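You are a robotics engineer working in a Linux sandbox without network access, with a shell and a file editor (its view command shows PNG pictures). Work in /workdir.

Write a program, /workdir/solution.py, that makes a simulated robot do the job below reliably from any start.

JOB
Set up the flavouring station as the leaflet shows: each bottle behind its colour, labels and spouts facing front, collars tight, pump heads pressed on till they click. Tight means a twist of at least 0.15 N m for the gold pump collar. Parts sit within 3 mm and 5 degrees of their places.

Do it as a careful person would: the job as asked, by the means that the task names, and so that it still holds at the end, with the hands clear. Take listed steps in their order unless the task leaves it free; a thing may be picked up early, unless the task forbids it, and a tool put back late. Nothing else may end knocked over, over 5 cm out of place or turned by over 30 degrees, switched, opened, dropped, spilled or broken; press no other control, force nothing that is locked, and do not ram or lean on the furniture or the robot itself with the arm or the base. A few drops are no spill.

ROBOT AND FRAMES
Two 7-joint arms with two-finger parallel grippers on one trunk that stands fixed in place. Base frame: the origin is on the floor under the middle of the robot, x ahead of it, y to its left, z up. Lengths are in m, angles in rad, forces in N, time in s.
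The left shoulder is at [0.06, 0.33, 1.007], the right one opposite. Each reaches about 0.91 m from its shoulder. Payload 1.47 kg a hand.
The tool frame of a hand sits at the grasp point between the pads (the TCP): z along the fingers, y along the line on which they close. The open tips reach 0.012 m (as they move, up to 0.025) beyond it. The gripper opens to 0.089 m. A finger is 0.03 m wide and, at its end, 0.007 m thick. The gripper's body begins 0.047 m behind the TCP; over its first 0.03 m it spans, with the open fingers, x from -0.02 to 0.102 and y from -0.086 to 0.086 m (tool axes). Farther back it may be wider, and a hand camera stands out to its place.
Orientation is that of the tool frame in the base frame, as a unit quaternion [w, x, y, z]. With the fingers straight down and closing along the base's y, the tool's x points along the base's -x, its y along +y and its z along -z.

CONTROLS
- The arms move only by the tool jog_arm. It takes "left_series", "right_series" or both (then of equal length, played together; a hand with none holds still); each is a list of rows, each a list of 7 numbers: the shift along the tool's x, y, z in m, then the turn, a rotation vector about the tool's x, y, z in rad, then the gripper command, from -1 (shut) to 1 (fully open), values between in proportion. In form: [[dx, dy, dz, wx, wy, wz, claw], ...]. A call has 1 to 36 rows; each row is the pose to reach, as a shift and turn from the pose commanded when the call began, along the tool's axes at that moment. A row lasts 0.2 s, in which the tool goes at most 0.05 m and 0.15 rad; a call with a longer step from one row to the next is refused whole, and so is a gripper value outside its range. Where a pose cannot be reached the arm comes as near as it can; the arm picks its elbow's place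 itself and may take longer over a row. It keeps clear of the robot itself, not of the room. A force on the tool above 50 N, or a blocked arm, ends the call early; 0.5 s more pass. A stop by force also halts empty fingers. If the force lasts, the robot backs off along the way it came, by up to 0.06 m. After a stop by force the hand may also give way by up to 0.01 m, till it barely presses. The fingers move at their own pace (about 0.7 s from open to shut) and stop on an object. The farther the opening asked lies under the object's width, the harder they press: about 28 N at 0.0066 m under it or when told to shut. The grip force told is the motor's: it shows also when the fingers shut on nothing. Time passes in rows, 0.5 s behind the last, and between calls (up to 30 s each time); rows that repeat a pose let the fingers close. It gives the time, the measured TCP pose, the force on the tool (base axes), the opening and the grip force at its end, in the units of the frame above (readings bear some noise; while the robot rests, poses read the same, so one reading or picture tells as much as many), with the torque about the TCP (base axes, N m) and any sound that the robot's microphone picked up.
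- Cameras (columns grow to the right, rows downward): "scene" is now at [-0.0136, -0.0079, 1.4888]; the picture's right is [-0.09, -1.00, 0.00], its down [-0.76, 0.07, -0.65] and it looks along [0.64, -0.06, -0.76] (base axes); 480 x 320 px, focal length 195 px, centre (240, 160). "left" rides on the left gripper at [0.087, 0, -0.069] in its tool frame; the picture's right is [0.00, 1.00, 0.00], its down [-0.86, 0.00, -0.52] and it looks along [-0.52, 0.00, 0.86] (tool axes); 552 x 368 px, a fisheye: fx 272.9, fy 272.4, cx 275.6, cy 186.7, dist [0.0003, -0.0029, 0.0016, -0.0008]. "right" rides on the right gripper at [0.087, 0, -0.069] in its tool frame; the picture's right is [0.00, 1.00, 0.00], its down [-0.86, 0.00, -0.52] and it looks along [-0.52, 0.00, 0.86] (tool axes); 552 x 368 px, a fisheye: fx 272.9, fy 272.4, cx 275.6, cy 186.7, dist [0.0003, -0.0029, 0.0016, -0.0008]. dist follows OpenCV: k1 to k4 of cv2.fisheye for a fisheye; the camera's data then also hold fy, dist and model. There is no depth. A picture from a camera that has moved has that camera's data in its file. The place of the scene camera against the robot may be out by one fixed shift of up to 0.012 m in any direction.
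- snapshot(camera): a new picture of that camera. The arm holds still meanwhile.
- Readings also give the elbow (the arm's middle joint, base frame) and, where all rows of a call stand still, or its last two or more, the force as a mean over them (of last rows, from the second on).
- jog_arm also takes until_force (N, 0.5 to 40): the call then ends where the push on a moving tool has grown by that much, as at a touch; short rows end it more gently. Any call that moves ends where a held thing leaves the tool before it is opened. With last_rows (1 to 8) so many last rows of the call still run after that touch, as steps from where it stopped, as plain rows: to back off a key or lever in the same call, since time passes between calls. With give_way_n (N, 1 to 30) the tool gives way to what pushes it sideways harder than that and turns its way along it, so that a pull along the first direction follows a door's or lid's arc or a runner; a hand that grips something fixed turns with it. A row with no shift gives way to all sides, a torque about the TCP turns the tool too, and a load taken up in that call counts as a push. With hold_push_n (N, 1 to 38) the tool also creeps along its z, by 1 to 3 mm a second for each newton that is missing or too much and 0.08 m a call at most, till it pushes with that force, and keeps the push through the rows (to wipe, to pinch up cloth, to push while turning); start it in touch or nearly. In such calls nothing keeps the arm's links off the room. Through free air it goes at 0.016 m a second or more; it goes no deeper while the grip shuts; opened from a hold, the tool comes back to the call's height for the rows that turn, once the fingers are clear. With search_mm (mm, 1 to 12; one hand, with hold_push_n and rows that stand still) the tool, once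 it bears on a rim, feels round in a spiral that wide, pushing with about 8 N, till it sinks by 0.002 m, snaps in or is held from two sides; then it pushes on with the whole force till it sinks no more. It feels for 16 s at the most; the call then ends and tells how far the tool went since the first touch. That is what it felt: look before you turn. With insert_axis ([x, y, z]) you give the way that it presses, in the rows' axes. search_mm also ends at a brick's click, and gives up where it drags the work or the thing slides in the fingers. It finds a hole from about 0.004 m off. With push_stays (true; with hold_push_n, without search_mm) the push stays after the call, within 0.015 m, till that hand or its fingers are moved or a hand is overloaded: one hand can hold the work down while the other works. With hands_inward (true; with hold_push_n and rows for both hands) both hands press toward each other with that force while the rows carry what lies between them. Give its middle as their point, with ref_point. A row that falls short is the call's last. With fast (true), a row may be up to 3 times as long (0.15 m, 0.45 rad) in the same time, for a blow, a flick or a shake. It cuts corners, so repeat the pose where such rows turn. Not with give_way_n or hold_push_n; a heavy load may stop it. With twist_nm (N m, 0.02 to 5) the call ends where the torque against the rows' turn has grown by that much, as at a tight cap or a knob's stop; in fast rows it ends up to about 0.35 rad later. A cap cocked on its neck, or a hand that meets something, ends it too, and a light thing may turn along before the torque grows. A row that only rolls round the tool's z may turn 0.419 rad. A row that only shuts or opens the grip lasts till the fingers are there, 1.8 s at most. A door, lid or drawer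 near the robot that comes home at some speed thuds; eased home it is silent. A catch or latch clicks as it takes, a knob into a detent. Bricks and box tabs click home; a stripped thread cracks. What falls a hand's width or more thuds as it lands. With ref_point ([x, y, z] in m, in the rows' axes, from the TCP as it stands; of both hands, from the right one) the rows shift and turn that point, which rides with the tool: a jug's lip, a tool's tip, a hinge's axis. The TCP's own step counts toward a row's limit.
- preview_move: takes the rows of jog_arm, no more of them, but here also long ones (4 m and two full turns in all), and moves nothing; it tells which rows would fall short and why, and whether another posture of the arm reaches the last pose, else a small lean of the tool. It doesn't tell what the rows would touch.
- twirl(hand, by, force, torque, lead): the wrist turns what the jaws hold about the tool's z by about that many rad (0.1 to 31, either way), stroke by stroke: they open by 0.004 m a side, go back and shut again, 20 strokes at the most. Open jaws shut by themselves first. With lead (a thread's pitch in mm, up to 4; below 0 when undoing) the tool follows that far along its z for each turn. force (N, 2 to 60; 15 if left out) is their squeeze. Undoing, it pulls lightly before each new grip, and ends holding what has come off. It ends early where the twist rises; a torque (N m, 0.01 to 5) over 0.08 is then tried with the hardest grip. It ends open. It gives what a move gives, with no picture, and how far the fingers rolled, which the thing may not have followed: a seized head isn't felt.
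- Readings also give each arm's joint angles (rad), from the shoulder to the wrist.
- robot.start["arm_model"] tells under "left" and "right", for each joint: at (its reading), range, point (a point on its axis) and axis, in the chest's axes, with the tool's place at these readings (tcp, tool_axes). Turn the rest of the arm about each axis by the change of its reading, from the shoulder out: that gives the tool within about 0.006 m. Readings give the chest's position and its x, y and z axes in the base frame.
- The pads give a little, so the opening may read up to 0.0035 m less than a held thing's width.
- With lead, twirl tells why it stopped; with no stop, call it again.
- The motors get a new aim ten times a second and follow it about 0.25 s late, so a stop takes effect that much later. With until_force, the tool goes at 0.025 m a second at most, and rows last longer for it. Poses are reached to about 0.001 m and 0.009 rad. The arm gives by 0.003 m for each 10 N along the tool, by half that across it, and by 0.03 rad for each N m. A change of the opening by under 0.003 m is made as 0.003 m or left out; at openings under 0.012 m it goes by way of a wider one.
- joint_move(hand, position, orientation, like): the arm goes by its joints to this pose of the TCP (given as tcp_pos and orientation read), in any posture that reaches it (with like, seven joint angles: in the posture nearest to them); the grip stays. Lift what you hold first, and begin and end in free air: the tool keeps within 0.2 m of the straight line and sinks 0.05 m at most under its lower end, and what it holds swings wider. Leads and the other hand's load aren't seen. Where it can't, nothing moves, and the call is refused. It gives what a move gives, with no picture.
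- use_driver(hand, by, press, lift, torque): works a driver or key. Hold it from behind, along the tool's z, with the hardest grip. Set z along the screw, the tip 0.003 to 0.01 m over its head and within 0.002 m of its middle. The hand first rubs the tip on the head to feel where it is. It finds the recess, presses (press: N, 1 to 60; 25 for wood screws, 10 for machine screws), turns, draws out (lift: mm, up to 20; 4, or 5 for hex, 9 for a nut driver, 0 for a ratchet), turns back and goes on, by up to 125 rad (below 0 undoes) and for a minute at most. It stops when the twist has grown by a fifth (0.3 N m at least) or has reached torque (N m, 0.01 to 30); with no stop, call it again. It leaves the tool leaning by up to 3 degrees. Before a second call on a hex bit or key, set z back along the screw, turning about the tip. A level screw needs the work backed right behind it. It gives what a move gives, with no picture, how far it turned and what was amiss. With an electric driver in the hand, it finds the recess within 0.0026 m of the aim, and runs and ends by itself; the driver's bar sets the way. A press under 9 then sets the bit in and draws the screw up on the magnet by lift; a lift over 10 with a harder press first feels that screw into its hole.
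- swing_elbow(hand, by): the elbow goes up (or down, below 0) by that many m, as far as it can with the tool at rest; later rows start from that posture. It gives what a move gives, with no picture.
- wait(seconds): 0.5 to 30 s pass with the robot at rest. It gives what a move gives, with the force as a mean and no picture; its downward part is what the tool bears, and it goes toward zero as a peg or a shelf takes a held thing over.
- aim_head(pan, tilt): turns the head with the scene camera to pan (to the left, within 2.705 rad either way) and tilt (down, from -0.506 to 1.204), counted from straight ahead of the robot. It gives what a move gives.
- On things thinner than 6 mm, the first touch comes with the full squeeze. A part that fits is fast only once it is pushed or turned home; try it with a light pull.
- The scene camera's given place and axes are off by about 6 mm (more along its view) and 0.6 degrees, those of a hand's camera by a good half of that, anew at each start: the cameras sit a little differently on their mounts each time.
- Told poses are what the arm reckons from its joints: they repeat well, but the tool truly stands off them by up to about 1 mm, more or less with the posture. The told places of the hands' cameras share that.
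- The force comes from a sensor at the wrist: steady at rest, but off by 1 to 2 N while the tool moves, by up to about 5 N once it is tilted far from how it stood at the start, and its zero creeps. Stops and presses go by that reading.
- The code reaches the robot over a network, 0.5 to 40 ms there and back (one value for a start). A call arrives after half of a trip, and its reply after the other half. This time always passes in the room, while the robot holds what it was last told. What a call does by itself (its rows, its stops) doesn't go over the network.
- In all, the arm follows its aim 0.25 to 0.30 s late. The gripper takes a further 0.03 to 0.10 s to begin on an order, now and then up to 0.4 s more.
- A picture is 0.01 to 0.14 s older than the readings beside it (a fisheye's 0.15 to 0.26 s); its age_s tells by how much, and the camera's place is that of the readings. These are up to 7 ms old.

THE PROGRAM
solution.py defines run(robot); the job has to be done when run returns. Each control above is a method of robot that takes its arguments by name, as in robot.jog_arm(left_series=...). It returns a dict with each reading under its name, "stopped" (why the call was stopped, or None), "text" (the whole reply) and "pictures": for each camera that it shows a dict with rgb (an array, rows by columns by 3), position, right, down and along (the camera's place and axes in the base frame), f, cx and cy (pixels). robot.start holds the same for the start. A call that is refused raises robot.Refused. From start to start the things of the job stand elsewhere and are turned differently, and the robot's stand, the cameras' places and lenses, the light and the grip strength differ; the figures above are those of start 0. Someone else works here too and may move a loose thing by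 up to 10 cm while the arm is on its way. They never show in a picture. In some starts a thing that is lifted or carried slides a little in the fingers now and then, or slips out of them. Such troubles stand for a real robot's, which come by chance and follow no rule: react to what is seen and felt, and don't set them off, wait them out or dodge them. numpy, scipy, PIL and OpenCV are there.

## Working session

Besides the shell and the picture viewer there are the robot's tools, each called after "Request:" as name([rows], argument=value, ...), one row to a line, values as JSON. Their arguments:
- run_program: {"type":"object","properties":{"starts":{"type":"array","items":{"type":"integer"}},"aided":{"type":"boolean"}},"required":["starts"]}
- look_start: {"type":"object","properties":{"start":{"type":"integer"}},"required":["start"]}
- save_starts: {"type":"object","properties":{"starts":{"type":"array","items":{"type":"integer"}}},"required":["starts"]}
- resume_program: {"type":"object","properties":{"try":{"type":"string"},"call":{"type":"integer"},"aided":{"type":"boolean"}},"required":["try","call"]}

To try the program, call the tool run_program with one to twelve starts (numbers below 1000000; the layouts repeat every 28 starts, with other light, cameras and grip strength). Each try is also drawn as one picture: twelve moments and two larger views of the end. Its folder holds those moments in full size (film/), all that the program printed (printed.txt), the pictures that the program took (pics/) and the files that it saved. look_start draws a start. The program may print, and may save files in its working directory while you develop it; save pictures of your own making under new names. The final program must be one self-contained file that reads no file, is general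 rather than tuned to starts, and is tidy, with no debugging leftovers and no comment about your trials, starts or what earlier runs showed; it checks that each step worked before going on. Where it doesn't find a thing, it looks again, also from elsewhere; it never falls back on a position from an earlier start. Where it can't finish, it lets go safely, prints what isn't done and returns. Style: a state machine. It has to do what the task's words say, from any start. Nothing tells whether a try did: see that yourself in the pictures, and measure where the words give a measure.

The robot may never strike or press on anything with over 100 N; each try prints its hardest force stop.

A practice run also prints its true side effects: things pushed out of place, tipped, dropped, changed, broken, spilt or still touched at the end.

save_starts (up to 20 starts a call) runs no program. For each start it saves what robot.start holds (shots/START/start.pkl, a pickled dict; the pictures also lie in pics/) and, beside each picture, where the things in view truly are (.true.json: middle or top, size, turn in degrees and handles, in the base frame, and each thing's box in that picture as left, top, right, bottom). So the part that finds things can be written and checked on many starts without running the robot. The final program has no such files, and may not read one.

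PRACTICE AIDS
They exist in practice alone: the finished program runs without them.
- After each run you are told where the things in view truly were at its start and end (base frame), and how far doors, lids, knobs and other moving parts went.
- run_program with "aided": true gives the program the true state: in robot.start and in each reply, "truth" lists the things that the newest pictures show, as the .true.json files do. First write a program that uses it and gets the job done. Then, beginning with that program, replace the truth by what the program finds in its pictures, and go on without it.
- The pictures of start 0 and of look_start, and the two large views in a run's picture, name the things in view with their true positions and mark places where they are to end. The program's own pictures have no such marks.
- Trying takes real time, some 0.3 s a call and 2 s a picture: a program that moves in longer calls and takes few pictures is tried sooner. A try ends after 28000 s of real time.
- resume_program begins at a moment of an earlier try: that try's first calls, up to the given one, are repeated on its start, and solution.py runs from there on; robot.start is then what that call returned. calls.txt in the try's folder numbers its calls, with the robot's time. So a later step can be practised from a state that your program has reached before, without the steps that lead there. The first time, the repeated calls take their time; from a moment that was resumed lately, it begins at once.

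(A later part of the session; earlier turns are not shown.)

```bash
cd /workdir; cat src/p4_arm.py src/p5_plan.py
```

```text
# ---------------------------------------------------------------- moving

FULL_OPENING = 0.0888
SHUT = 0.0
MOST_ROWS = 36
AWKWARD = np.array([0, 0, 2, 0, 2, 0, 0.5])    # how much each joint's turn from zero spoils a posture


class Trouble(Exception):
    """Something did not go as planned."""


def tool_axes(yaw, tilt):
    """Fingers leaning from straight down toward the yaw, with the camera above them."""
    return turn(z=yaw) @ turn(y=-tilt) @ np.diag([1.0, -1.0, -1.0])


def ahead(tool):
    """The level direction in which a tool leans."""
    return np.cross(UP, tool[:3, 1])


def tilt_of(tool):
    return np.arccos(-tool[2, 2])


def between(start, goal, shares):
    whole = Rotation.from_matrix(goal[:3, :3] @ start[:3, :3].T).as_rotvec()
    return [pose(start[:3, 3] + share * (goal[:3, 3] - start[:3, 3]), turn(*share * whole) @ start[:3, :3])
            for share in shares]


class Chain:
    """An arm's joints and links."""

    def __init__(self, model, chest):
        self.at, self.axes = np.array(model["at"]), unit(np.array(model["axis"]))
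        self.points, self.ranges = np.add(model["point"], chest), np.array(model["range"])
        self.end = pose(np.add(model["tcp"], chest), Rotation.from_matrix(np.transpose(model["tool_axes"])).as_matrix())

    def forward(self, joints):
        """The tool's pose, and how it moves with each joint."""
        frame, points, axes = np.eye(4), [], []
        for point, axis, angle in zip(self.points, self.axes, joints - self.at):
            points.append(carry(frame, point))
            axes.append(frame[:3, :3] @ axis)
            bend = turn(*axis * angle)
            frame = frame @ pose(point - bend @ point, bend)
        tool = frame @ self.end
        return tool, np.hstack([np.cross(axes, tool[:3, 3] - points), axes]).T

    def solve(self, goal, joints, wanted, weights):
        """From the joints given, the posture for a tool pose that is nearest to the wanted one."""
        for round_ in range(40):
            tool, slopes = self.forward(joints)
            miss = np.r_[goal[:3, 3] - tool[:3, 3], unscrew(goal @ inverse(tool))[3:]]
            scale = np.array([300, 300, 300, 100, 100, 100])
            rows = np.vstack([scale[:, None] * slopes, np.diag(weights), np.eye(7)])
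            step = np.linalg.lstsq(rows, np.r_[scale * miss, weights * (wanted - joints), np.zeros(7)], rcond=None)[0]
            joints = joints + step / max(np.abs(step).max() / 0.3, 1)
            if np.abs(step).max() < 0.002:
                break
        return joints

    def bearing(self, tool):
        return np.arctan2(*(tool[:3, 3] - self.points[0])[1::-1])

    def squared(self, tool):
        """The pose turned about the upright till the tool leans straight away from the shoulder."""
        return pose(tool[:3, 3], tool_axes(self.bearing(tool), tilt_of(tool)))

    def posture(self, goal):
        """The joint angles for a tool pose that keep the elbow up and the wrist straight."""
        joints = np.array([self.bearing(goal) * self.axes[0, 2], 0.4, 0, 1.9, 0, 0.3, 0])
        for stop in between(self.squared(goal), goal, (0, 0.25, 0.6, 1)):
            joints = self.solve(stop, joints, np.zeros(7), AWKWARD)
        return joints

    def agility(self, joints):
        """Near zero in those postures in which the joints have to race to move the tool."""
        slopes = self.forward(joints)[1]
        return np.linalg.svd(np.vstack([4 * slopes[:3], slopes[3:]]), compute_uv=False)[-1]

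    def leeway(self, joints):
        """The least angle that a joint has left to turn."""
        return min((joints - self.ranges[:, 0]).min(), (self.ranges[:, 1] - joints).min())

    def hops(self, start, goal, splits=4):
        """Postures on the way to another, so close together that the tool keeps to the straight line.
        None if there are no such."""
        shares = (0.5, 0.25, 0.75)
        wanted = between(self.forward(start)[0], self.forward(goal)[0], shares)
        strays = [unscrew(inverse(frame) @ self.forward(start + share * (goal - start))[0])
                  for frame, share in zip(wanted, shares)]
        if np.linalg.norm(np.multiply(strays, [1, 1, 1, 0.1, 0.1, 0.05]), axis=1).max() < 9 * MM:
            return [goal]
        if splits == 0:
            return None
        middle = (start + goal) / 2
        middle = self.solve(wanted[0], middle, middle, np.ones(7))
        first = self.hops(start, middle, splits - 1)
        second = first and self.hops(middle, goal, splits - 1)
        return second and first + second

    def way(self, start, goal):
        """Postures that take the tool straight to a pose, or None.
        If need be, the tool leans straight away from the shoulder meanwhile."""
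        for stops in ([], [self.squared(self.forward(start)[0]), self.squared(goal)]):
            postures = [start] + [self.posture(stop) for stop in stops + [goal]]
            legs = [self.hops(a, b) for a, b in zip(postures, postures[1:])]
            if all(legs):
                return sum(legs, [])
        return None


class Arm:
    def __init__(self, robot, name):
        self.robot, self.name = robot, name
        self.side = 1 if name == "left" else -1
        self.chain = Chain(robot.start["arm_model"][name], robot.start["chest position"])
        self.shoulder = self.chain.points[0]
        self.home = pose([0.42, self.side * 0.38, 1.08], tool_axes(0, 25 * DEG))
        self.read(robot.start)
        self.aim, self.asked = self.tool, FULL_OPENING
        self.mounts_told = []
        self.mount_error = np.eye(4)
        self.handicap = 0        # grows with each setback in a step, so that the other arm gets its turn
        self.note_mount(robot.start["pictures"][name])

    def read(self, reply):
        w, x, y, z = reply[f"{self.name}_orientation"]
        self.tool = pose(reply[f"{self.name}_tcp_pos"], Rotation.from_quat([x, y, z, w]).as_matrix())
        self.opening = reply[f"{self.name}_opening"]
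        self.force = np.array(reply[f"{self.name}_wrist_force"])
        self.torque = np.array(reply[f"{self.name}_ft_torque"])
        self.joints = np.array(reply[f"{self.name}_joint angles"])
        self.clicked = any(sound in str(reply.get("heard")) for sound in ("snap", "click"))

    def note_mount(self, picture):
        self.mounts_told.append(unscrew(inverse(self.tool) @ camera_pose(picture)))
        self.mount_told = screw(np.median(self.mounts_told, axis=0))

    @property
    def mount(self):
        return self.mount_told @ self.mount_error

    def snapshot(self):
        """Rests a moment first, as a picture is older than the pose told with it."""
        self.play([self.aim])
        picture = self.robot.snapshot(camera=self.name)["pictures"][self.name]
        self.note_mount(picture)
        return picture

    def view(self, picture=None):
        return View(picture or self.snapshot(), self.mount_told, self.mount, round(self.opening, 4))

    def facing(self, target, away, aside=0.0):
        """The tool pose from which the camera looks at a point; the farther the point, the more the tool leans."""
        tilt = np.interp(np.linalg.norm((target - self.shoulder)[:2]), (0.42, 0.6, 0.8), (20, 33, 46)) * DEG
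        axes = tool_axes(self.chain.bearing(pose(target)) + aside, tilt)
        return pose(target - axes @ carry(self.mount, [0, 0, away]), axes)

    def slack(self, tool):
        """How much reach is left at a pose."""
        wrist = tool[:3, 3] - 0.2468 * tool[:3, 2] - self.shoulder
        along = wrist @ tool[:3, 2]
        across = np.sqrt(max(wrist @ wrist - along ** 2, 0))
        return min(0.649 - np.hypot(along, across - 0.076), np.linalg.norm(wrist) - 0.26)

    def play(self, frames, openings=None, **options):
        """Runs rows of tool poses and openings; gives the reason if they were cut short."""
        openings = openings or [self.asked] * len(frames)
        for first in range(0, len(frames), MOST_ROWS):
            chunk = list(zip(frames, openings))[first:first + MOST_ROWS]
            rows = [[*map(float, unscrew(inverse(self.aim) @ frame)), min(2 * opening / FULL_OPENING - 1, 1)]
                    for frame, opening in chunk]
            reply = self.robot.jog_arm(**{f"{self.name}_series": rows}, **options)
            self.read(reply)
            self.aim, self.asked = chunk[-1]
            if reply["stopped"] or not options and distance(self.aim, self.tool) > 15 * MM:
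                self.aim = self.tool
            if reply["stopped"]:
                return reply["stopped"]
        return None

    def path(self, goals, pace):
        frames, start = [], self.aim
        for goal in goals:
            move = unscrew(inverse(start) @ goal)
            count = int(1.3 * max(np.linalg.norm(move[:3]) / pace, np.linalg.norm(move[3:]) / 0.14)) + 1
            even = np.arange(1, count + 1) / count
            frames += between(start, goal, even - 0.3 * np.sin(2 * np.pi * even) / (2 * np.pi)) + [goal]
            start = goal
        return frames

    def miss(self, goal):
        """How far, and by what angle, the tool is from a pose."""
        return np.linalg.norm(unscrew(inverse(goal) @ self.tool).reshape(2, 3), axis=1)

    def go(self, *goals, opening=None, pace=0.03, within=3 * MM):
        """Moves a short way through free air by way of the goals, and corrects its aim by the readings."""
        frames = self.path(goals, pace) + [goals[-1]]
        for _ in range(3):
            stop = self.play(frames, [self.asked if opening is None else opening] * len(frames))
            if stop:
                raise Trouble(f"the {self.name} hand was stopped: {stop}")
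            way, angle = self.miss(goals[-1])
            self.aim = between(self.aim, self.tool, [0.5 if way < 2.5 * MM else 1])[0]
            if way < within and angle < 6 * within:
                return
            frames = self.path(goals[-1:], pace)
        if way > 3 * MM or angle > 2 * DEG:
            raise Trouble(f"the {self.name} hand does not reach its goal")

    def feel(self, goals, force, step):
        """Moves by way of the goals till it meets something; tells whether it did."""
        frames = []
        for start, goal in zip([self.aim, *goals], goals):
            way, angle = np.linalg.norm(unscrew(inverse(start) @ goal).reshape(2, 3), axis=1)
            count = int(max(way, 0.1 * angle) / step) + 1
            frames += between(start, goal, np.arange(1, count + 1) / count)
        return self.play(frames, until_force=force) is not None

    def lower(self, by, force, step):
        return self.feel([shifted(self.aim, -by * UP)], force, step)

    def ease(self):
        """Takes the pressure off what the tool has been pressed down on."""
        self.play(self.path([shifted(self.aim, (self.tool[2, 3] - self.aim[2, 3]) * UP)], 0.01))

    def rest(self):
        """The force on the tool as it stands still."""
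        self.play([self.aim] * 3)
        return self.force

    def nudge(self, direction, most, force=1.3):
        """Shifts the tool in tiny steps, resting after each, till it bears lightly on something.
        Gives how many mm it went, or None if it met nothing."""
        start, idle = self.aim, self.rest()
        for way in np.arange(0.7, most, 0.7):
            self.play([shifted(start, way * MM * direction)] * 4)
            if (idle - self.force) @ direction > force:
                return way
        return None

    def fingers(self, opening):
        self.play([self.aim] * 2, [opening] * 2)

    def hop(self, goal, joints):
        x, y, z, w = map(float, Rotation.from_matrix(goal[:3, :3]).as_quat())
        reply = self.robot.joint_move(hand=self.name, position=goal[:3, 3].tolist(), orientation=[w, x, y, z],
                                      like=joints.tolist())
        self.read(reply)
        self.aim = self.tool if reply["stopped"] else goal
        if reply["stopped"]:
            raise Trouble(f"the {self.name} hand was stopped: {reply['stopped']}")

    def glide(self, *goals):
        """Moves a long way through free air by way of the goals, in postures of its own choice."""
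        for goal in goals:
            postures = self.chain.way(self.joints, goal)
            if postures is None:
                self.go(goal)
                continue
            for joints in postures[:-1]:
                self.hop(self.chain.forward(joints)[0], joints)
            self.hop(goal, postures[-1])


# ---------------------------------------------------------------- planning

TILTS = np.arange(5, 51, 5) * DEG
BEST_TILT = 18 * DEG
YAWS = np.arange(-75, 76, 5) * DEG
IMPOSSIBLE = 1e4
CLASP_DEPTH = 13 * MM    # of a clasp's middle behind the finger tips
CLASP_PLAY = 14          # mm by which the fingers open wider than a clasp


def cloud(scene):
    return np.vstack([carry(frame, solid.points[::2]) for solids, frame in scene for solid in solids])


def skew(kind, frame):
    """How far an upright part is turned from the way it is to face."""
    period = np.pi if kind.corner else 2 * np.pi
    return (heading(frame) + period / 2) % period - period / 2 if kind.yaws else 0.0


def grip_pose(kind, yaw, tilt):
    """The tool's pose in the frame of the part that it grips, with the part well inside the pads' edges."""
    axes, inset = tool_axes(yaw, tilt), min(10, 3 / np.sin(tilt))
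    pinch = np.add(kind.pinch, inset * np.sin(tilt) * UP) * MM
    return pose(pinch - axes @ [(inset - 15) * MM, 0, finger_tip(kind.width * MM)], axes)


def pinch_point(kind, frame):
    return carry(frame, np.multiply(kind.pinch, MM))


def lookout(arm, kind, frame, direction):
    """The pose from which a hand looks at a part along a level direction, as steeply as suits the arm."""
    back, up, tilt = kind.standoff
    point, yaw = pinch_point(kind, frame), np.arctan2(direction[1], direction[0])
    plain = shifted(pose(point, tool_axes(yaw, tilt * DEG)), (up * UP - back * turn(z=yaw)[:, 0]) * MM) @ pose((0, 0, -0.02))
    options = [(angle, pivot(point, turn(*plain[:3, 1] * angle * DEG)) @ plain) for angle in (0, 7, 14, 21, -7, -14, -21)]
    return min(options, key=lambda option: (option[0] / 7) ** 2 + stretch(arm, option[1]) + folding(arm, option[1]))[1]


def room(tool, opening, obstacles):
    """How near the hand comes to the obstacle points."""
    points = carry(inverse(tool), obstacles)
    return min(solid.gap(points) for solid in hand_shape(opening))


def stretch(arm, tool):
    """The cost of a tool pose that leaves little reach."""
    slack = arm.slack(tool) / MM
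    return max(35 - slack, 0) ** 2 / 20 + IMPOSSIBLE * (slack < 6)


def folding(arm, tool):
    """The cost of a tool pose at which the elbow is folded far."""
    return (max(arm.chain.posture(tool)[3] - 2.65, 0) * 25) ** 2


def stiffness(arm, tool):
    """The cost of a tool pose, and of the last of the way down to it, at which the joints move the tool badly."""
    postures = [arm.chain.posture(shifted(tool, height * UP)) for height in (0, 0.05)]
    agility, leeway = (min(map(measure, postures)) for measure in (arm.chain.agility, arm.chain.leeway))
    return (max(0.16 - agility, 0) * 40) ** 2 + folding(arm, tool) + IMPOSSIBLE * (leeway < 0.05)


def strain(arm, tool, opening, obstacles):
    """The cost of a tool pose: little reach left, little room round the hand, a wrist turned far aside,
    or an arm across the robot's chest."""
    cost = max(stretch(arm, tool), stretch(arm, shifted(tool, 0.08 * UP)))
    if cost > IMPOSSIBLE:
        return IMPOSSIBLE
    gap = room(tool, opening * MM, obstacles) / MM
    natural = unit((tool[:3, 3] - arm.shoulder) * (1, 1, 0))
    across = max(-arm.side * tool[1, 3] / MM, 0)
    return cost + max(8 - gap, 0) ** 2 + IMPOSSIBLE * (gap < -4) + 10 * (1 - natural @ ahead(tool)) + (across / 50) ** 2


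def near(obstacles, point):
    """Those obstacle points that a hand could meet as its finger tips come down to a point."""
    points = obstacles[np.linalg.norm(obstacles - point, axis=1) < 0.24]
    points = np.vstack([points - drop * UP for drop in (0, 0.02, 0.04)])
    return np.vstack([points[points[:, 2] > point[2] + 2 * MM], point - UP])


def choose_grip(arms, kind, frame, seat, obstacles):
    """Chooses the arm, the tool's pose at the part, and its pose with the part in its place."""
    round_part, round_seat = (near(obstacles, pinch_point(kind, place)) for place in (frame, seat))
    leans = [pivot(np.multiply(kind.pinch, MM), turn(y=-angle * DEG)) for angle in kind.leans]
    options = []
    for arm in arms:
        for tilt in TILTS:
            grips = [grip_pose(kind, yaw, tilt) for yaw in (np.multiply(kind.yaws, DEG) if kind.yaws else YAWS)]
            takes = [min(((strain(arm, frame @ leaning @ grip, kind.opening, round_part) + 10 * lean(leaning), leaning @ grip)
                          for leaning in leans), key=by_first) for grip in grips]
            puts = [(strain(arm, seat @ grip, kind.opening, round_seat), grip) for grip in grips]
            if kind.yaws:
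                take, put = min(zip(takes, puts), key=lambda pair: pair[0][0] + pair[1][0])
            else:
                take, put = min(takes, key=by_first), min(puts, key=by_first)
            cost = take[0] + put[0] + ((tilt - BEST_TILT) / (8 * DEG)) ** 2 + arm.handicap
            if cost < IMPOSSIBLE:
                options.append((cost + stiffness(arm, frame @ take[1]) + stiffness(arm, seat @ put[1]), arm, take[1], put[1]))
    if not options:
        raise Trouble(f"no hand gets at both the {kind.name} and its place")
    return min(options, key=by_first)[1:]


def clasp_poses(kind, frame):
    """Yields the ways in which level pads can take a part as it lies: a cost, the tool's pose, the width,
    and the pose that the part takes on as they shut."""
    floor = foot(kind.solids, frame) + 1.5 * MM
    for axis, middle, width in kind.clasps:
        across, point = frame[:3, :3] @ axis, carry(frame, np.multiply(middle, MM))
        if abs(across[2]) > 0.45:
            continue
        settled = pivot(point, swing(across, unit(across * (1, 1, 0)))) @ frame
        for yaw in np.arctan2(across[1], across[0]) + np.array([-90, 90]) * DEG:
            for tilt in np.arange(-25, 76, 10) * DEG:
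                tool = pose(point, tool_axes(yaw, tilt)) @ pose((0, 0, CLASP_DEPTH - finger_tip(width * MM)))
                rise = max(floor - foot(hand_shape(width * MM), tool), 0)
                if rise < 11 * MM:
                    yield (rise / (3 * MM)) ** 2 + (across[2] / 0.1) ** 2, shifted(tool, rise * UP), width, settled


def landings(kind, in_hand, width, bench, seat):
    """Yields costs and tool poses at which a held part comes down on the bench: upright and facing front,
    or else as near to that as it can rest. An upright pump cannot stand there, and comes down in its place."""
    hand, options = hand_shape(width * MM), []
    for tilt in np.arange(-25, 91, 2.5) * DEG:
        tool = pose(axes=tool_axes(0, tilt))
        quarters = round(lean(tool @ in_hand) / (90 * DEG))
        misfit = lean(tool @ in_hand) - quarters * 90 * DEG
        fall = max(foot(kind.solids, tool @ in_hand) - foot(hand, tool), 0)
        cost = (IMPOSSIBLE if kind.corner else 200) * quarters + (misfit / (1.5 * DEG)) ** 2 + (fall / (4 * MM)) ** 2
        options.append((cost + ((tilt - BEST_TILT) / (30 * DEG)) ** 2, tilt, quarters == 0, fall))
    cost, tilt, upright, fall = min(options)
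    for yaw in np.arange(-90, 91, 10) * DEG:
        tool = pose(axes=tool_axes(yaw, tilt))
        frame = tool @ in_hand
        low, high = bounds(kind.solids, frame)
        shift = bench - np.r_[(low + high)[:2] / 2, low[2] - fall]
        if upright and kind is PUMP:
            shift = seat[:3, 3] - frame[:3, 3]
        yield cost + upright * min((skew(kind, frame) / (10 * DEG)) ** 2, 100), shifted(tool, shift)


def choose_regrasp(arms, kind, frame, bench, seat, obstacles, whim):
    """Chooses how to take a part that lies anyhow and set it down better: the arm, the tool's poses for both,
    the width, and the part's pose once it is gripped. The whim adds to each cost, so that another try differs."""
    takes, options = [], []
    for cost, take, width, settled in clasp_poses(kind, frame):
        round_part = near(obstacles, carry(take, (0, 0, finger_tip(width * MM))))
        firsts = [(cost + strain(arm, take, width + CLASP_PLAY, round_part) + arm.handicap + whim(), arm) for arm in arms]
        if min(firsts, key=by_first)[0] < IMPOSSIBLE:
            ways = sorted(landings(kind, inverse(take) @ settled, width, bench, seat), key=by_first)
            takes += [(first + ways[0][0], first, arm, take, ways, width, settled) for first, arm in firsts]
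    round_landing = near(obstacles, pinch_point(kind, seat) if kind is PUMP else bench)
    for _, first, arm, take, ways, width, settled in sorted(takes, key=by_first)[:40]:
        options += [(first + second + strain(arm, land, width + CLASP_PLAY, round_landing), arm, take, land, width, settled)
                    for second, land in ways]
    judged = ((cost + stiffness(arm, take) + stiffness(arm, land), arm, take, land, *rest)
              for cost, arm, take, land, *rest in sorted(options, key=by_first) if cost < IMPOSSIBLE)
    best = min(islice((option for option in judged if option[0] < IMPOSSIBLE), 40), key=by_first, default=None)
    if best is None:
        raise Trouble(f"no hand gets at the {kind.name} as it lies")
    return best[1:]


def choose_stroke(arms, collar, obstacles):
    """Chooses the arm that is to turn a collar, the tool's pose as a stroke begins, and the stroke's angle."""
    points = near(obstacles, pinch_point(COLLAR, collar))
    options = []
    for tilt in TILTS:
        grips = [grip_pose(COLLAR, yaw, tilt) for yaw in YAWS]
        gaps = [room(collar @ grip, COLLAR.opening * MM, points) for grip in grips]
        for arm in arms:
            margins = np.minimum(gaps, [arm.slack(shifted(collar @ grip, 0.06 * UP)) / 6 for grip in grips])
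            for index in np.flatnonzero(margins > 0):
                margins[index] = min(margins[index], (arm.chain.agility(arm.chain.posture(collar @ grips[index])) - 0.14) / 10)
            for low in range(len(YAWS)):
                for high in range(low + 4, min(low + 21, len(YAWS))):
                    worth = 20 * min(margins[low:high + 1].min() / MM, 4) + high - low - 20 * abs(tilt - BEST_TILT) - arm.handicap / 2
                    options.append((worth, arm, grips[high], YAWS[high] - YAWS[low]))
    return max(options, key=by_first)[1:]


def route(start, goal, body, obstacles, floor):
    """The lowest of a few ways from one tool pose to another: up, across and down.
    The body is given as points in the tool frame."""
    cell, origin = 5 * MM, np.array([0.0, -1.0])
    heights = np.full((240, 400), floor, np.float32)

    def cells(points):
        return tuple(np.clip((points[:, :2] - origin) / cell, 0, np.subtract(heights.shape, 1)).astype(int).T)
    np.maximum.at(heights, cells(obstacles), obstacles[:, 2])
    heights = cv2.dilate(heights, cv2.getStructuringElement(cv2.MORPH_ELLIPSE, (7, 7)))
    (x0, y0, z0), (x1, y1, z1) = start[:3, 3], goal[:3, 3]
    options = []
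    for lane in (None, min(x0, x1), min(x0, x1) - 0.06):
        corners = [] if lane is None else [pose((lane, y0, z0), start[:3, :3]), pose((lane, y1, z1), goal[:3, :3])]
        stops = [start, *corners, goal]
        height, length = min(z0, z1), 0
        for a, b in zip(stops, stops[1:]):
            length += distance(a, b)
            count = int(max(distance(a, b), 0.1 * angle_between(a, b)) / 0.015) + 3
            for frame in between(a, b, np.linspace(0, 1, count)):
                points = carry(frame, body)
                height = max(height, frame[2, 3] + (heights[cells(points)] - points[:, 2]).max() + 12 * MM)
        options.append((height + 0.15 * length, [shifted(stop, max(height - stop[2, 3], 0) * UP) for stop in stops]))
    stops = [start] + min(options, key=by_first)[1] + [goal]
    return [b for a, b in zip(stops, stops[1:-1]) if distance(a, b) > 2 * MM and distance(b, goal) > 2 * MM] + [goal]
```

```bash
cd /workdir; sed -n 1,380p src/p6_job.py
```

```text
# ---------------------------------------------------------------- the job

TABLE_GUESS = 0.75
SETS = (PUMP, COLLAR, HEAD)
STEPS = [(PAN, None), (GRATE, None), *((BOTTLES[colour], colour) for colour in POCKETS),
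         *((kind, colour) for kind in SETS for colour in POCKETS)]
ZONES = [(-110, 0), (-100, 300), (-100, -300)]    # these cover the table before and beside the stand
BENCH = (-140, 0)    # a free spot before the stand
PROBES = [(0, 0), (2, 0), (-2, 0), (0, 2), (0, -2), (4.5, 0), (-4.5, 0), (3, 3), (-3, -3), (3, -3), (-3, 3)]
SLIDE = 16 * MM      # how far a carried part may slide down in the fingers unnoticed
MOST_SETBACKS = 14
TIGHT = 0.24


@dataclass(eq=False)
class Part:
    kind: Kind
    frame: np.ndarray
    mounted: bool = False     # a collar or head that sits on its bottle but is not fast yet
    turned: float = 0.0       # how far a collar has been screwed on
    touched: bool = False     # so it may no longer stand upright


def title(step):
    kind, colour = step
    return f"{kind.name} on the {colour} bottle" if kind in SETS else kind.name


class Station:
    """The state machine. Each state is a method that gives the next state."""

    def __init__(self, robot):
        self.robot = robot
        self.arms = [Arm(robot, name) for name in ("left", "right")]
        self.stand = None        # the stand's pose, as last seen
        self.layout = None       # and as first seen
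        self.loose = []          # parts that have been seen waiting
        self.done = []           # steps that are finished
        self.part = None         # the part being worked on
        self.in_hand = None      # its pose in the tool frame while it is held
        self.grip = None         # the tool's pose at the part as it takes it
        self.put = None          # and as it puts it in its place
        self.stroke = None       # the angle by which the hand turns a collar at a time
        self.target = None       # the pose in which the part is to be let go
        self.width = None        # between the pads as they hold the part (mm)
        self.opening = None      # of the fingers as they come and go (mm)
        self.refuge = None       # the tool's pose at which the part can be set down instead
        self.last = None         # where a part that is being sought was last
        self.setbacks = 0        # in this step
        self.balks = 0           # setbacks since a part was last lifted
        self.dice = np.random.default_rng(0)

    def run(self):
        state = self.find_stand
        while state:
            try:
                state = state()
            except (Trouble, self.robot.Refused) as trouble:
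                print(f"{state.__name__}: {trouble}")
                self.setbacks += 1
                self.balks += 1
                state = self.recover if self.setbacks <= MOST_SETBACKS else self.give_up

    # -- what is where

    @property
    def step(self):
        return next((step for step in STEPS if step not in self.done), None)

    def seat(self, step, fast=True):
        """A part's place; a collar or head that is not fast yet sits higher."""
        kind, colour = step
        sunk = {COLLAR: THREAD_LENGTH, HEAD: HEAD_TRAVEL}.get(kind, 0) * fast
        return self.stand @ pose((kind.seat[0] * MM, POCKETS.get(colour, 0) * MM, kind.seat[1] * MM - sunk))

    def scene(self, *but):
        """The solids that are known, with their poses, but for the parts, steps and shapes given."""
        things = [(STAND, STAND, self.stand)]
        things += [(step, HOLLOW_PAN if step[0] is PAN else step[0].solids, self.seat(step)) for step in self.done]
        things += [(part, part.kind.solids, self.held if part is self.part and self.holding else part.frame)
                   for part in self.loose]
        return [(solids, frame) for thing, solids, frame in things if thing not in but]

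    @property
    def holding(self):
        return self.in_hand is not None

    @property
    def held(self):
        return self.arm.tool @ self.in_hand

    def missing(self, kind):
        """How many parts of a kind are still needed but not known."""
        return sum(step[0] is kind and step not in self.done for step in STEPS) - len(self.waiting(kind))

    def waiting(self, kind):
        return [part for part in self.loose if part.kind is kind]

    def on_table(self, points):
        x, y, _ = carry(inverse(self.layout), points).T
        return (x > -0.25) & (x < 0.12) & (np.abs(y) < 0.56)

    def zone(self, place):
        return carry(self.layout, np.r_[place, 0] * MM)

    @property
    def bench(self):
        return self.stand @ pose(np.r_[BENCH, 0] * MM)

    def height(self):
        """How far the held part is above its place."""
        return self.held[2, 3] - self.target[2, 3]

    # -- getting about

    def travel(self, goal):
        """Takes the working hand, and what it holds, over everything to a pose."""
        arm = self.arm
        body = [(hand_shape(round(arm.opening, 3)), np.eye(4))]
        if self.holding:
            body.append((self.part.kind.solids, self.in_hand @ pose(-SLIDE * UP)))
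            obstacles, floor = cloud(self.scene(self.part)), 0.02
        else:
            obstacles, floor = cloud(self.scene()), 0.16 if (PUMP, "blue") not in self.done else 0.06
        if angle_between(arm.aim, goal) > (115 if max(tilt_of(arm.aim), tilt_of(goal)) < 60 * DEG else 30) * DEG:
            floor = 0.2    # room for the hand to swing round
        arm.glide(*route(arm.aim, goal, cloud(body), obstacles, self.stand[2, 3] + floor))

    def take_arm(self, arm):
        if arm is not self.arm:
            self.park()
        self.arm = arm

    def park(self):
        if distance(self.arm.aim, self.arm.home) > 0.01:
            self.travel(self.arm.home)

    # -- looking

    def recognise(self, view, kind, frame, radius, others):
        """Settles a waiting part near a pose; gives how sure that is, and the pose."""
        turns = np.arange(-4, 4.1, 1 if kind.corner else 4) * DEG if kind.yaws else [0]
        middle = np.multiply(kind.pinch, MM) * UP
        if kind is GRATE:
            frame = sweep(view, kind.afar, frame, radius, 2 * MM, turns, others)[1]
            frame = sweep(view, kind.solids, frame, 8 * MM, MM, turns, others)[1]
            spread = (3, 3, 5, 3, 8, 3)
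            frame = fit([view], kind.solids, frame, spread, others, middle=middle)[1]
            return max((fit([view], kind.solids, frame @ pose((0, bars * 8 * MM, 0)), spread, others, (2, 2, 2), middle)
                        for bars in range(-2, 3)), key=by_first)
        frame = sweep(view, kind.solids, frame, radius, 2 * MM, turns, others)[1]
        return fit([view], kind.solids, frame, (3, 3, 0.5, 0.1, 0.1, 4 if kind.yaws else 0.01), others, middle=middle)

    def spot(self, view, kind, centre):
        """Notes the parts of a kind that a picture shows round a point."""
        centre = np.r_[centre[:2], self.stand[2, 3] + kind.rests * MM]
        yaws = ((-15, 15) if kind is GRATE else (0,)) if kind.yaws else ()
        taken = [self.seat(step) for step in self.done if step[0] is kind]
        found = [self.recognise(view, kind, frame, 4 * MM, [])
                 for frame in search(view, kind.afar or kind.solids, centre, 0.21, yaws, 7 if kind in SETS else 4)
                 if self.on_table(frame[:3, 3]) and all(distance(frame, seat) > 0.045 for seat in taken)]
        for share, frame in sorted(found, key=by_first, reverse=True):
            if share > 0.6 and self.missing(kind) and all(distance(frame, part.frame) > 0.022 for part in self.waiting(kind)):
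                self.loose.append(Part(kind, frame))

    def look_at(self, centre, away=0.34, shift=(0, 0, 0)):
        """A picture of a point from above, or from as far toward a shifted place as the arm and the room allow."""
        arm, obstacles = self.arm, cloud(self.scene())
        tools = (shifted(arm.facing(centre, away + more), np.multiply(shift, share * MM))
                 for more in (0, 0.03, 0.06, 0.1) for share in (1, 0.7, 0.4, 0))
        self.travel(next((tool for tool in tools if arm.slack(tool) > 10 * MM and room(tool, FULL_OPENING, obstacles) > 12 * MM),
                         arm.facing(centre, 0.34)))
        arm.fingers(FULL_OPENING)
        return arm.view()

    def survey(self, centre, kinds):
        """Looks round a point for the missing parts of some kinds, from two places if need be."""
        self.take_arm(self.arms[0 if centre[1] > 0 else 1])
        for shift in ((-kinds[0].slant, 0, 0), (-40, -110 * self.arm.side, 0)):
            if any(map(self.missing, kinds)):
                view = self.look_at(centre, shift=shift)
                for kind in filter(self.missing, kinds):
                    self.spot(view, kind, centre)

    def look_twice(self, centre, away):
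        """Two pictures of a point from different sides."""
        self.take_arm(self.arms[0 if centre[1] > 0 else 1])
        return [self.look_at(centre, away, np.multiply(shift, away / MM))
                for shift in ((-0.25, 0.25 * self.arm.side, 0), (0, -0.25 * self.arm.side, 0))]

    def suspects(self, kind, last):
        """Yields points at which a strayed part may lie, looking farther round for as long as more are wanted."""
        seat, table = self.seat(self.step, fast=False), self.stand[2, 3]
        if np.linalg.norm(last - seat[:3, 3]) < 0.06:
            yield carry(seat, kind.patch[2] * MM * UP)
        across = np.arange(-0.2, 0.2, 0.3 * kind.patch[1] * MM)
        for away in (0.32, 0.25):
            for centre in [np.r_[last[:2], table], *map(self.zone, ZONES)]:
                views = self.look_twice(centre, away)
                if kind.corner:
                    frames = search(views[0], kind.afar or kind.solids, centre + 6 * MM * UP, 0.21, (-60, -30, 0, 30, 60), 2)
                    yield from filter(self.on_table, (carry(frame, kind.patch[2] * MM * UP) for frame in frames))
                else:
                    points = centre + lattice(across, across, np.arange(0.008, 0.14, 0.6 * kind.patch[1] * MM))
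                    yield from find_patches(views, kind, points[self.on_table(points)], self.scene(), 2)

    def inspect(self, kind, point):
        """A close look from two sides at what lies at a point: how sure it is that this is a part, and its pose."""
        low, high = bounds(kind.solids, np.eye(4))
        views, known = self.look_twice(point, 0.17 + 0.55 * (high - low).max()), self.scene()
        if not kind.corner:
            across = np.linspace(-1, 1, 17) * kind.patch[1] * MM
            point = next(iter(find_patches(views, kind, point + lattice(across, across, 2 * across), known, 1)), point)
        return find_pose(views, kind, point, known, self.stand[2, 3])

    def search_stand(self, view, centre):
        found = [fit([view], STAND, frame, (8, 8, 0.5 if self.layout is not None else 15, 0.1, 0.1, 4), reaches=(8, 5, 3, 2))
                 for frame in search(view, STAND, centre, 0.2, (0,), 3)]
        return max(found, key=by_first, default=(0, None))

    def see_stand(self, view):
        """How sure it is that the stand is about where it was, and its pose in a picture."""
        return fit([view], STAND, self.stand, (2, 2, 0.5, 0.02, 0.02, 1), self.scene(STAND))

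    def note_stand(self, frame):
        self.stand = pose(np.r_[frame[:2, 3], self.stand[2, 3]], turn(z=heading(frame)))

    def check_stand(self):
        """Looks at the stand from the front, and searches for it if it has been moved."""
        view = self.look_at(carry(self.stand, (-0.02, 0, 0.02)), 0.3)
        share, frame = self.see_stand(view)
        if share < 0.6:
            share, frame = self.search_stand(view, self.stand[:3, 3])
        if share > 0.7 and distance(frame, self.stand) > 2 * MM:
            self.note_stand(frame)

    def see_target(self, view):
        """Finds the part's place on the thing that takes it, which has some play of its own."""
        kind, colour = self.step
        self.target = self.seat(self.step, fast=False)
        if kind in (GRATE, COLLAR, HEAD):
            host = (PAN, None) if kind is GRATE else (PUMP, colour)
            spread, middle = ((1, 1, 0.3, 0.1, 0.1, 0.4), (0, 0, 0)) if kind is GRATE else ((1, 1, 0.3, 0.1, 0.1, 0.01), (0, 0, 0.13))
            share, frame = fit([view], host[0].solids, self.seat(host), spread, self.scene(host), middle=middle)
            if share > 0.5:
                self.target = pose(np.r_[frame[:2, 3], self.target[2, 3]], turn(z=heading(frame)))

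    # -- states

    def find_stand(self):
        for arm in self.arms:
            arm.go(shifted(arm.aim, max(1.1 - arm.aim[2, 3], 0) * UP))
            arm.hop(arm.home, arm.chain.posture(arm.home))
        for x, y, side in ((0.68, 0, 0), (0.68, 0, 1), (0.62, 0.25, 0), (0.62, -0.25, 1)):
            self.arm = arm = self.arms[side]
            centre = np.array([x, y, TABLE_GUESS])
            arm.glide(arm.facing(centre, 0.38))
            share, frame = self.search_stand(arm.view(), centre)
            if share > 0.6:
                self.stand = pose(frame[:3, 3], turn(z=heading(frame)))
                return self.calibrate
            arm.glide(arm.home)
        raise Trouble("the stand is nowhere to be seen")

    def calibrate(self):
        """Finds how the cameras sit on the hands, from the fingers and from the stand seen from several sides."""
        shots = []
        for arm in sorted(self.arms, key=lambda arm: arm is not self.arm):
            self.take_arm(arm)
            pictures = []
            for aside in (-32, 0, 32):
                arm.glide(arm.facing(carry(self.stand, (-0.02, 0, 0.02)), 0.3, aside * DEG))
                pictures.append(arm.snapshot())
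            arm.mount_error = np.eye(4)
            arm.mount_error = fit_fingers([arm.view(picture).with_fingers() for picture in pictures], arm.mount)
            shots += [(self.arms.index(arm), arm.view(picture)) for picture in pictures]
        sights = []
        for number, (side, view) in enumerate(shots):
            def seen(x, side=side, view=view):
                return inverse(view.camera @ screw(x[6 * side:6 * side + 6]))

            def stand(x, seen=seen, slot=16 + 3 * number):
                return seen(x) @ shifted(self.stand @ screw([*x[12:15], 0, 0, x[15]]), x[slot:slot + 3])
            sights += [(view, STAND, stand, []),
                       (view.with_fingers(), finger_shape(view.opening), lambda x, seen=seen, view=view: seen(x) @ view.tool, [])]
        spread = ([3 * MM] * 3 + [0.35 * DEG] * 3) * 2 + [10 * MM] * 3 + [2 * DEG] + [0.5 * MM] * 3 * len(shots)
        x, shares = refine(sights, spread, (10, 7, 5, 3, 2, 2))
        if min(shares[::2]) < 0.55:
            raise Trouble("the pictures of the stand do not agree")
        for side, arm in enumerate(self.arms):
            arm.mount_error = arm.mount_error @ screw(x[6 * side:6 * side + 6])
        self.layout = self.stand = self.stand @ screw([*x[12:15], 0, 0, x[15]])
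        for kinds in sorted((list(BOTTLES.values()), [PUMP]), key=lambda kinds: -kinds[0].zone[1] * self.arm.side):
            self.survey(self.zone(kinds[0].zone), kinds)
        return self.choose

    def choose(self):
        """Picks the part for the next step of the leaflet, looking for it first if need be."""
        self.part = None
        if self.step is None:
            return self.finish
        kind = self.step[0]
        if not self.waiting(kind):
            self.survey(self.zone(kind.zone), [kind])
        if not self.waiting(kind):
            raise Trouble(f"no {kind.name} stands ready")
        self.part = max(self.waiting(kind), key=lambda part: (part.mounted, part.touched, part.frame[1, 3]))
        self.width, self.opening = kind.width, kind.opening
        return self.push if self.part.mounted and kind is HEAD else self.locate

    def locate(self):
        """Chooses a grip and has a close look at the part from a little way off."""
        part, kind = self.part, self.part.kind
        if not kind.yaws:
            part.frame = pose(part.frame[:3, 3])
        if part.mounted:
            own = [step for step in self.done if step[1] == self.step[1]]
            arm, self.grip, self.stroke = choose_stroke(self.arms, self.seat(self.step), cloud(self.scene(part, *own)))
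        else:
            arm, self.grip, self.put = choose_grip(self.arms, kind, part.frame, self.seat(self.step), cloud(self.scene(part)))
        self.take_arm(arm)
        self.travel(lookout(arm, kind, part.frame, ahead(part.frame @ self.grip)))
        arm.fingers(FULL_OPENING if kind is PAN else kind.opening * MM)
        share, frame = self.recognise(arm.view(), kind, part.frame, (4 if kind is PAN else 10) * MM, self.scene(part))
        if share > 0.55:
            part.frame = frame
        elif share < 0.35 or not part.mounted:
            part.mounted = False
            raise Trouble(f"the {kind.name} is not where it was")
        return self.close_in

    def close_in(self):
        """Goes to just above the part and makes sure that it is still there."""
        arm, part, kind = self.arm, self.part, self.part.kind
        if kind is PAN:
            arm.fingers(kind.opening * MM)
        top = bounds(kind.solids, part.frame)[1][2] - pinch_point(kind, part.frame)[2]
        arm.glide(shifted(part.frame @ self.grip, (top + (32 if part.mounted else 12) * MM) * UP))
        view, others = arm.view(), self.scene(part)
        if in_sight(view, kind.solids, part.frame, others):
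            share, frame = fit([view], kind.solids, part.frame, (2, 2, 0.05, 0.1, 0.1, 1 if kind.yaws else 0.01), others,
                               (6, 4, 3, 2), np.multiply(kind.pinch, MM) * UP)
            if share < max(kind.sure - 0.1 * self.balks, 0.35) and not part.mounted:
                raise Trouble(f"the {kind.name} has been moved")
            if share > 0.65 and kind is not GRATE:
                part.frame = frame
        return self.grasp

    def grasp(self):
        arm, part, kind = self.arm, self.part, self.part.kind
        tool, part.touched = part.frame @ self.grip, True
        arm.go(shifted(tool, (arm.aim[2, 3] - tool[2, 3] - 4 * MM) * UP), within=MM)
        if arm.lower(arm.aim[2, 3] - tool[2, 3], 6, 4 * MM) and arm.tool[2, 3] > tool[2, 3] + 3 * MM:
            raise Trouble(f"the fingers met something on the way to the {kind.name}")
        if part.mounted:
            return self.tighten
        arm.fingers(SHUT)
        self.check_hold()
        between_pads = carry(inverse(arm.tool), pinch_point(kind, part.frame)) * (1, 0, 1)
        self.in_hand = pose(between_pads, self.put[:3, :3].T) @ pose(np.multiply(kind.pinch, -MM))
        self.refuge = tool if kind is PUMP else self.bench @ inverse(self.in_hand)
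        self.lift(kind.lift)
        return self.bring

    def lift(self, way):
        self.arm.go(shifted(self.arm.aim, 8 * MM * UP), shifted(self.arm.aim, np.multiply(way, MM)), pace=0.015)
        self.check_hold()
        self.balks = 0

    def check_hold(self):
        if not max(self.width - 4.5, 1) < self.arm.opening / MM < self.width + 3:
            raise Trouble(f"the fingers do not hold the {self.part.kind.name}")

    def over_seat(self, back, up):
        seat = self.seat(self.step, fast=False)
        return shifted(seat, self.stand[:3, :3] @ (-back * MM, 0, up * MM)) @ inverse(self.in_hand)
```

```bash
cd /workdir; sed -n 381,720p src/p6_job.py
```

```text
    def bring(self):
        """Carries the part to the stand, low over the table for as long as it can, and looks at its place."""
        arm, kind = self.arm, self.part.kind
        if kind in SETS:
            self.travel(self.over_seat(kind.seat[0] - BENCH[0], 60 - kind.seat[1]))
        self.travel(self.over_seat(kind.approach[0], kind.mouth + (20 if kind.corner else 24)))
        self.check_hold()
        view = arm.view()
        share, frame = self.see_stand(view)
        if share < 0.35 and not self.setbacks:
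            raise Trouble("the stand is not where it was")
        if share > 0.65 and kind in BOTTLES.values():
            self.note_stand(frame)
        for back in kind.approach[1:]:
            arm.glide(self.over_seat(back, kind.mouth + 14))
            view = arm.view()
        self.see_target(view)
        return self.tuck if kind.corner else self.insert

    def hover(self, place):
        """Takes the held part to a pose near by, keeping to the higher of the two levels."""
        arm = self.arm
        goal = place @ inverse(self.in_hand)
        rise = goal[2, 3] - arm.aim[2, 3]
        arm.go(shifted(arm.aim, rise * UP) if rise > 0 else shifted(goal, -rise * UP), goal, pace=0.02, within=0.8 * MM)
        self.check_hold()

    def dip(self, forward, aside):
        """Dips a near corner of a flat part into its recess, some mm off the two walls, feels for these,
        and lays the part level along them. Tells whether it went in."""
        arm, kind = self.arm, self.part.kind
        side = np.sign(ahead(arm.aim)[1]) or 1
        corner = np.array([-kind.corner[0], side * kind.corner[1], 0]) * MM

        def place(forward, aside, depth, pitch, roll):
            shift = np.array([forward, -side * aside, kind.mouth - depth]) * MM
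            return self.target @ pose(shift) @ pivot(corner, turn(y=-pitch * DEG) @ turn(x=-side * roll * DEG))

        def jams(*stage):
            return arm.feel([place(*stage) @ inverse(self.in_hand)], 7, MM) or arm.rest()[2] > idle[2] + 2
        self.hover(place(forward, aside, -14, 10, 2.2))
        idle = arm.rest()
        way = not jams(forward, aside, 3.5, 10, 2.2) and arm.nudge(side * self.target[:3, 1], 2 * aside + 2)
        if not way:
            return False
        aside -= way - 0.7
        way = not jams(forward, aside, 3.5, 10, 0) and arm.nudge(-self.target[:3, 0], 2 * forward + 2)
        if not way or jams(forward - way, aside, 3.5, 0, 0):
            return False
        arm.feel([place(forward - way + 0.7, aside + 0.5, depth, 0, 0) @ inverse(self.in_hand)
                  for depth in (4, kind.mouth + 3)], 4, MM)
        return self.height() < kind.home * MM

    def tuck(self):
        if self.dip(3.5, 5) or self.dip(5.5, 9):
            return self.release
        raise Trouble(f"the {self.part.kind.name} does not go into its place")

    def takes_stem(self):
        """Presses lightly on the head; tells whether it sinks onto the pump's stem."""
        before = self.height()
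        self.arm.lower(19 * MM, 26, MM)
        return self.arm.clicked or before - self.height() > 1.8 * MM

    def insert(self):
        """Lowers the part into its place; where it catches, lifts it a little and tries round about."""
        arm, kind = self.arm, self.part.kind
        clear = (kind.mouth + 24) * MM
        for x, y in PROBES:
            self.hover(shifted(self.target, (x * MM, y * MM, clear)))
            if self.height() < 35 * MM or not arm.lower(self.height() - 22 * MM, 3.5, 3 * MM):
                arm.lower(self.height() + 6 * MM, 3.5, 1.5 * MM)
            self.check_hold()
            clear = self.height() + 6 * MM
            if self.height() < kind.home * MM and (kind is not HEAD or self.takes_stem()):
                self.part.mounted = kind in (COLLAR, HEAD)
                self.part.frame = self.target
                return {COLLAR: self.regrip, HEAD: self.press}.get(kind, self.release)
        raise Trouble(f"the {kind.name} catches {self.height() / MM:.0f} mm above its place")

    def regrip(self):
        """Lets the collar settle on the neck, to take it anew in the grip that suits turning."""
        self.let_go()
        return self.locate

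    def twist(self, axis):
        """The torque on the hand about the upright through a point."""
        return (self.arm.torque + np.cross(self.arm.tool[:3, 3] - axis, self.arm.force))[2]

    def holds_twist(self, axis, idle):
        """Turns on by single degrees; tells whether the twist at rest rises to that of a tight collar."""
        for _ in range(8):
            self.arm.rest()
            if self.twist(axis) - idle > TIGHT:
                return True
            self.arm.play([pivot(axis, turn(z=-1 * DEG)) @ self.arm.aim])
        return False

    def tighten(self):
        """Screws the collar down stroke by stroke, the last turns slowly, till it is tight."""
        arm, collar = self.arm, self.part
        axis, most = collar.frame[:3, 3], collar.turned + 1.5 * THREAD_ANGLE

        def turned(tool, angle):
            """A tool pose screwed along the thread; below zero is on."""
            return shifted(pivot(axis, turn(z=angle)) @ tool, THREAD_LENGTH * angle / THREAD_ANGLE * UP)

        def sweep_to(tool, angle, pace):
            return [turned(tool, part) for part in np.linspace(0, angle, int(abs(angle) / pace) + 2)[1:]]
        while collar.turned < most:
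            sunk = THREAD_LENGTH * min(collar.turned / THREAD_ANGLE, 1)
            collar.frame = pose(np.r_[axis[:2], self.seat(self.step, fast=False)[2, 3] - sunk])
            start = collar.frame @ self.grip
            back = heading(start @ inverse(arm.aim))
            if back > 5 * DEG:
                arm.fingers(COLLAR.opening * MM)
                arm.play(sweep_to(arm.aim, back, 7 * DEG))
            arm.go(start, within=MM)
            arm.fingers(SHUT)
            self.check_hold()
            idle = self.twist(axis)
            pace = (6 if collar.turned + self.stroke < 0.93 * THREAD_ANGLE else 2) * DEG
            stop = arm.play(sweep_to(shifted(start, -0.8 * MM * UP), -self.stroke, pace), twist_nm=0.2)
            tight = stop and self.holds_twist(axis, idle)
            angle = heading(start @ inverse(arm.tool))
            if tight and collar.turned + angle < 0.8 * THREAD_ANGLE:
                arm.play(sweep_to(arm.aim, angle, 6 * DEG), twist_nm=0.5)
                raise Trouble("the collar binds before it is down")
            collar.turned += angle
            if tight:
                return self.release
        raise Trouble("the collar does not get tight")

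    def press(self):
        """Presses the head on with the fingers that hold it."""
        arm = self.arm
        for _ in range(3):
            if not arm.clicked:
                arm.lower(8 * MM, 30, MM)
        clicked = arm.clicked
        arm.ease()
        if clicked:
            return self.release
        self.let_go()
        return self.push

    def push(self):
        """Presses on the top of a head with shut fingers, till it clicks or is found to be down."""
        arm = self.arm
        top = pose(self.target[:2, 3].tolist() + [self.seat(self.step)[2, 3] + HEAD_HEIGHT], (self.target @ self.put)[:3, :3])
        down = top @ pose((14.5 * MM, 0, 2.1 * MM - finger_tip(SHUT)))
        self.travel(shifted(down, 35 * MM * UP))
        arm.fingers(SHUT)
        arm.go(shifted(down, 22 * MM * UP), within=MM)
        if not arm.lower(28 * MM, 3.5, 1.5 * MM):
            self.part.mounted = False
            raise Trouble("the head is not on the pump")
        for _ in range(6):
            if not arm.clicked and arm.force[2] < 45:
                arm.lower(10 * MM, 30, MM)
        home = arm.clicked or arm.tool[2, 3] < down[2, 3] + 2 * MM
        arm.ease()
        arm.go(shifted(arm.aim, 30 * MM * UP))
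        if not home:
            raise Trouble("the head does not click")
        return self.tick_off

    def let_go(self):
        arm = self.arm
        arm.fingers(max(self.opening * MM, arm.asked))
        self.in_hand = None
        arm.play(arm.path([shifted(arm.aim, 50 * MM * UP)], 0.02))

    def release(self):
        self.part.frame = self.seat(self.step)
        self.let_go()
        return self.tick_off if self.part.mounted else self.verify

    def verify(self):
        """Looks whether the part is in its place; in doubt, from other sides too."""
        arm, kind, seat = self.arm, self.part.kind, self.seat(self.step)
        others, direction = self.scene(self.part), ahead(arm.aim)
        for aside in (0, 1, -1):
            if kind.corner:
                view = self.look_at(seat[:3, 3] - (0.09, 0, 0), 0.24, (0, 60 * aside, 0))
                share, frame = fit([view], kind.solids, seat, (2, 2, 2, 0.5, 2, 1), others, (3, 2, 2))
            else:
                self.travel(lookout(arm, kind, seat, turn(z=20 * aside * DEG) @ direction))
                share, frame = self.recognise(arm.view(), kind, seat, 3 * MM, others)
            if share > 0.45 and distance(frame, seat) < 7 * MM and lean(frame) < 5 * DEG:
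                return self.tick_off
        raise Trouble(f"the {kind.name} does not sit in its place")

    def tick_off(self):
        self.loose.remove(self.part)
        self.done.append(self.step)
        self.part = self.last = None
        self.setbacks = self.balks = 0
        for arm in self.arms:
            arm.handicap = 0
        return self.choose

    # -- states that follow a setback

    def lay_down(self):
        """Lowers the held part at its refuge till it rests on something."""
        clear = (self.part.kind.lift[2] + 10) * MM + SLIDE
        self.travel(shifted(self.refuge, clear * UP))
        if self.arm.lower(clear + 6 * MM, 3.5, 2 * MM):
            self.arm.ease()
        self.part.frame = self.held

    def free_hand(self):
        """Sets down what is held, or notes where it was lost, and gets the fingers clear."""
        arm, part = self.arm, self.part
        if self.holding and not part.mounted:
            arm.rest()
            part.frame = self.held
            if arm.opening > MM:
                arm.play(arm.path([shifted(arm.aim, (arm.tool[2, 3] - arm.aim[2, 3] + 15 * MM) * UP)], 0.01))
                self.lay_down()
        if part:
            self.let_go()

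    def recover(self):
        """Takes up the step afresh, with a new look at the stand and for the part."""
        if self.layout is None:
            return self.find_stand
        self.arm.handicap += 10 * (self.setbacks > 2)
        self.free_hand()
        part, self.part = self.part, None
        self.check_stand()
        if part is None:
            return self.choose if self.step is None or self.waiting(self.step[0]) else self.seek
        if part.mounted:
            return self.choose
        self.forget(part)
        if not part.touched:
            self.survey(np.r_[self.last[:2], self.stand[2, 3]], [part.kind])
        return self.seek if self.missing(part.kind) else self.choose

    def forget(self, part):
        self.loose.remove(part)
        self.last = part.frame[:3, 3]

    def seek(self):
        """Looks for a part that may lie in any way: first where it was last, then all over the table."""
        kind, refuted = self.step[0], []
        for point in self.suspects(kind, self.zone(kind.zone) if self.last is None else self.last):
            if all(np.linalg.norm(point - other) > 0.015 for other in refuted):
                share, frame = self.inspect(kind, point)
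                if share > 0.6:
                    self.part = Part(kind, frame, touched=True)
                    self.loose.append(self.part)
                    return self.judge
                refuted.append(point)
        print(f"a {kind.name} is nowhere to be seen")
        return self.choose if self.waiting(kind) else self.give_up

    def judge(self):
        """Decides what to do with a part that has been found again. One that balks too often is taken another way."""
        part, kind = self.part, self.part.kind
        seat, angle = self.seat(self.step, fast=False), skew(kind, part.frame)
        x, y, z = part.frame[:3, 3]
        rest = min(self.stand[2, 3] + np.array([0, 4, kind.rests]) * MM, key=lambda rest: abs(z - rest))
        if lean(part.frame) > 5 * DEG:
            return self.pick_up
        if distance(part.frame, seat) < 4 * MM and abs(angle - skew(kind, seat)) < 4 * DEG:
            part.frame = self.target = seat
            part.mounted = kind in (COLLAR, HEAD)
            return self.choose if part.mounted else self.tick_off
        if abs(z - rest) < 3 * MM and abs(angle) < 30 * DEG and self.balks % 4 < 3:
            part.frame = pose((x, y, rest), turn(z=angle))
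            return self.choose
        return self.pick_up

    def pick_up(self):
        """Takes a part as it lies and sets it down in a better way. A pump goes straight to its bottle."""
        part, kind, seat = self.part, self.part.kind, self.seat(self.step)
        self.setbacks += 1
        if self.setbacks > MOST_SETBACKS:
            return self.give_up
        arm, take, land, self.width, settled = choose_regrasp(
            self.arms, kind, part.frame, self.bench[:3, 3], seat, cloud(self.scene(part)),
            lambda: self.dice.uniform(0, 15 * (self.setbacks - 2) ** 2 * (self.setbacks > 3)))
        self.opening = self.width + CLASP_PLAY
        self.take_arm(arm)
        clear = bounds(kind.solids, part.frame)[1][2] - foot(hand_shape(self.width * MM), take) + 10 * MM
        self.travel(shifted(take, (clear + 20 * MM) * UP))
        arm.fingers(self.opening * MM)
        arm.go(shifted(take, clear * UP), within=MM)
        if arm.lower(clear, 6, 3 * MM):
            arm.ease()
        arm.fingers(SHUT)
        self.check_hold()
        self.in_hand = inverse(arm.tool) @ settled
        direct = kind is PUMP and lean(land @ self.in_hand) < 45 * DEG
        if direct:
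            self.in_hand = self.in_hand @ pose(axes=turn(z=heading(seat) - heading(land @ self.in_hand)))
        self.refuge = take if direct else land
        self.lift(kind.lift[2] * UP)
        if direct:
            return self.bring
        self.lay_down()
        self.let_go()
        self.forget(part)
        self.part = None
        return self.seek

    def give_up(self):
        for step in STEPS:
            if step not in self.done:
                print(f"not done: {title(step)}")
        try:
            self.free_hand()
            if self.layout is not None:
                self.park()
        except (Trouble, self.robot.Refused) as trouble:
            print(f"the hand is not clear: {trouble}")
        return None

    def finish(self):
        self.park()
        return None


def run(robot):
    Station(robot).run()
```

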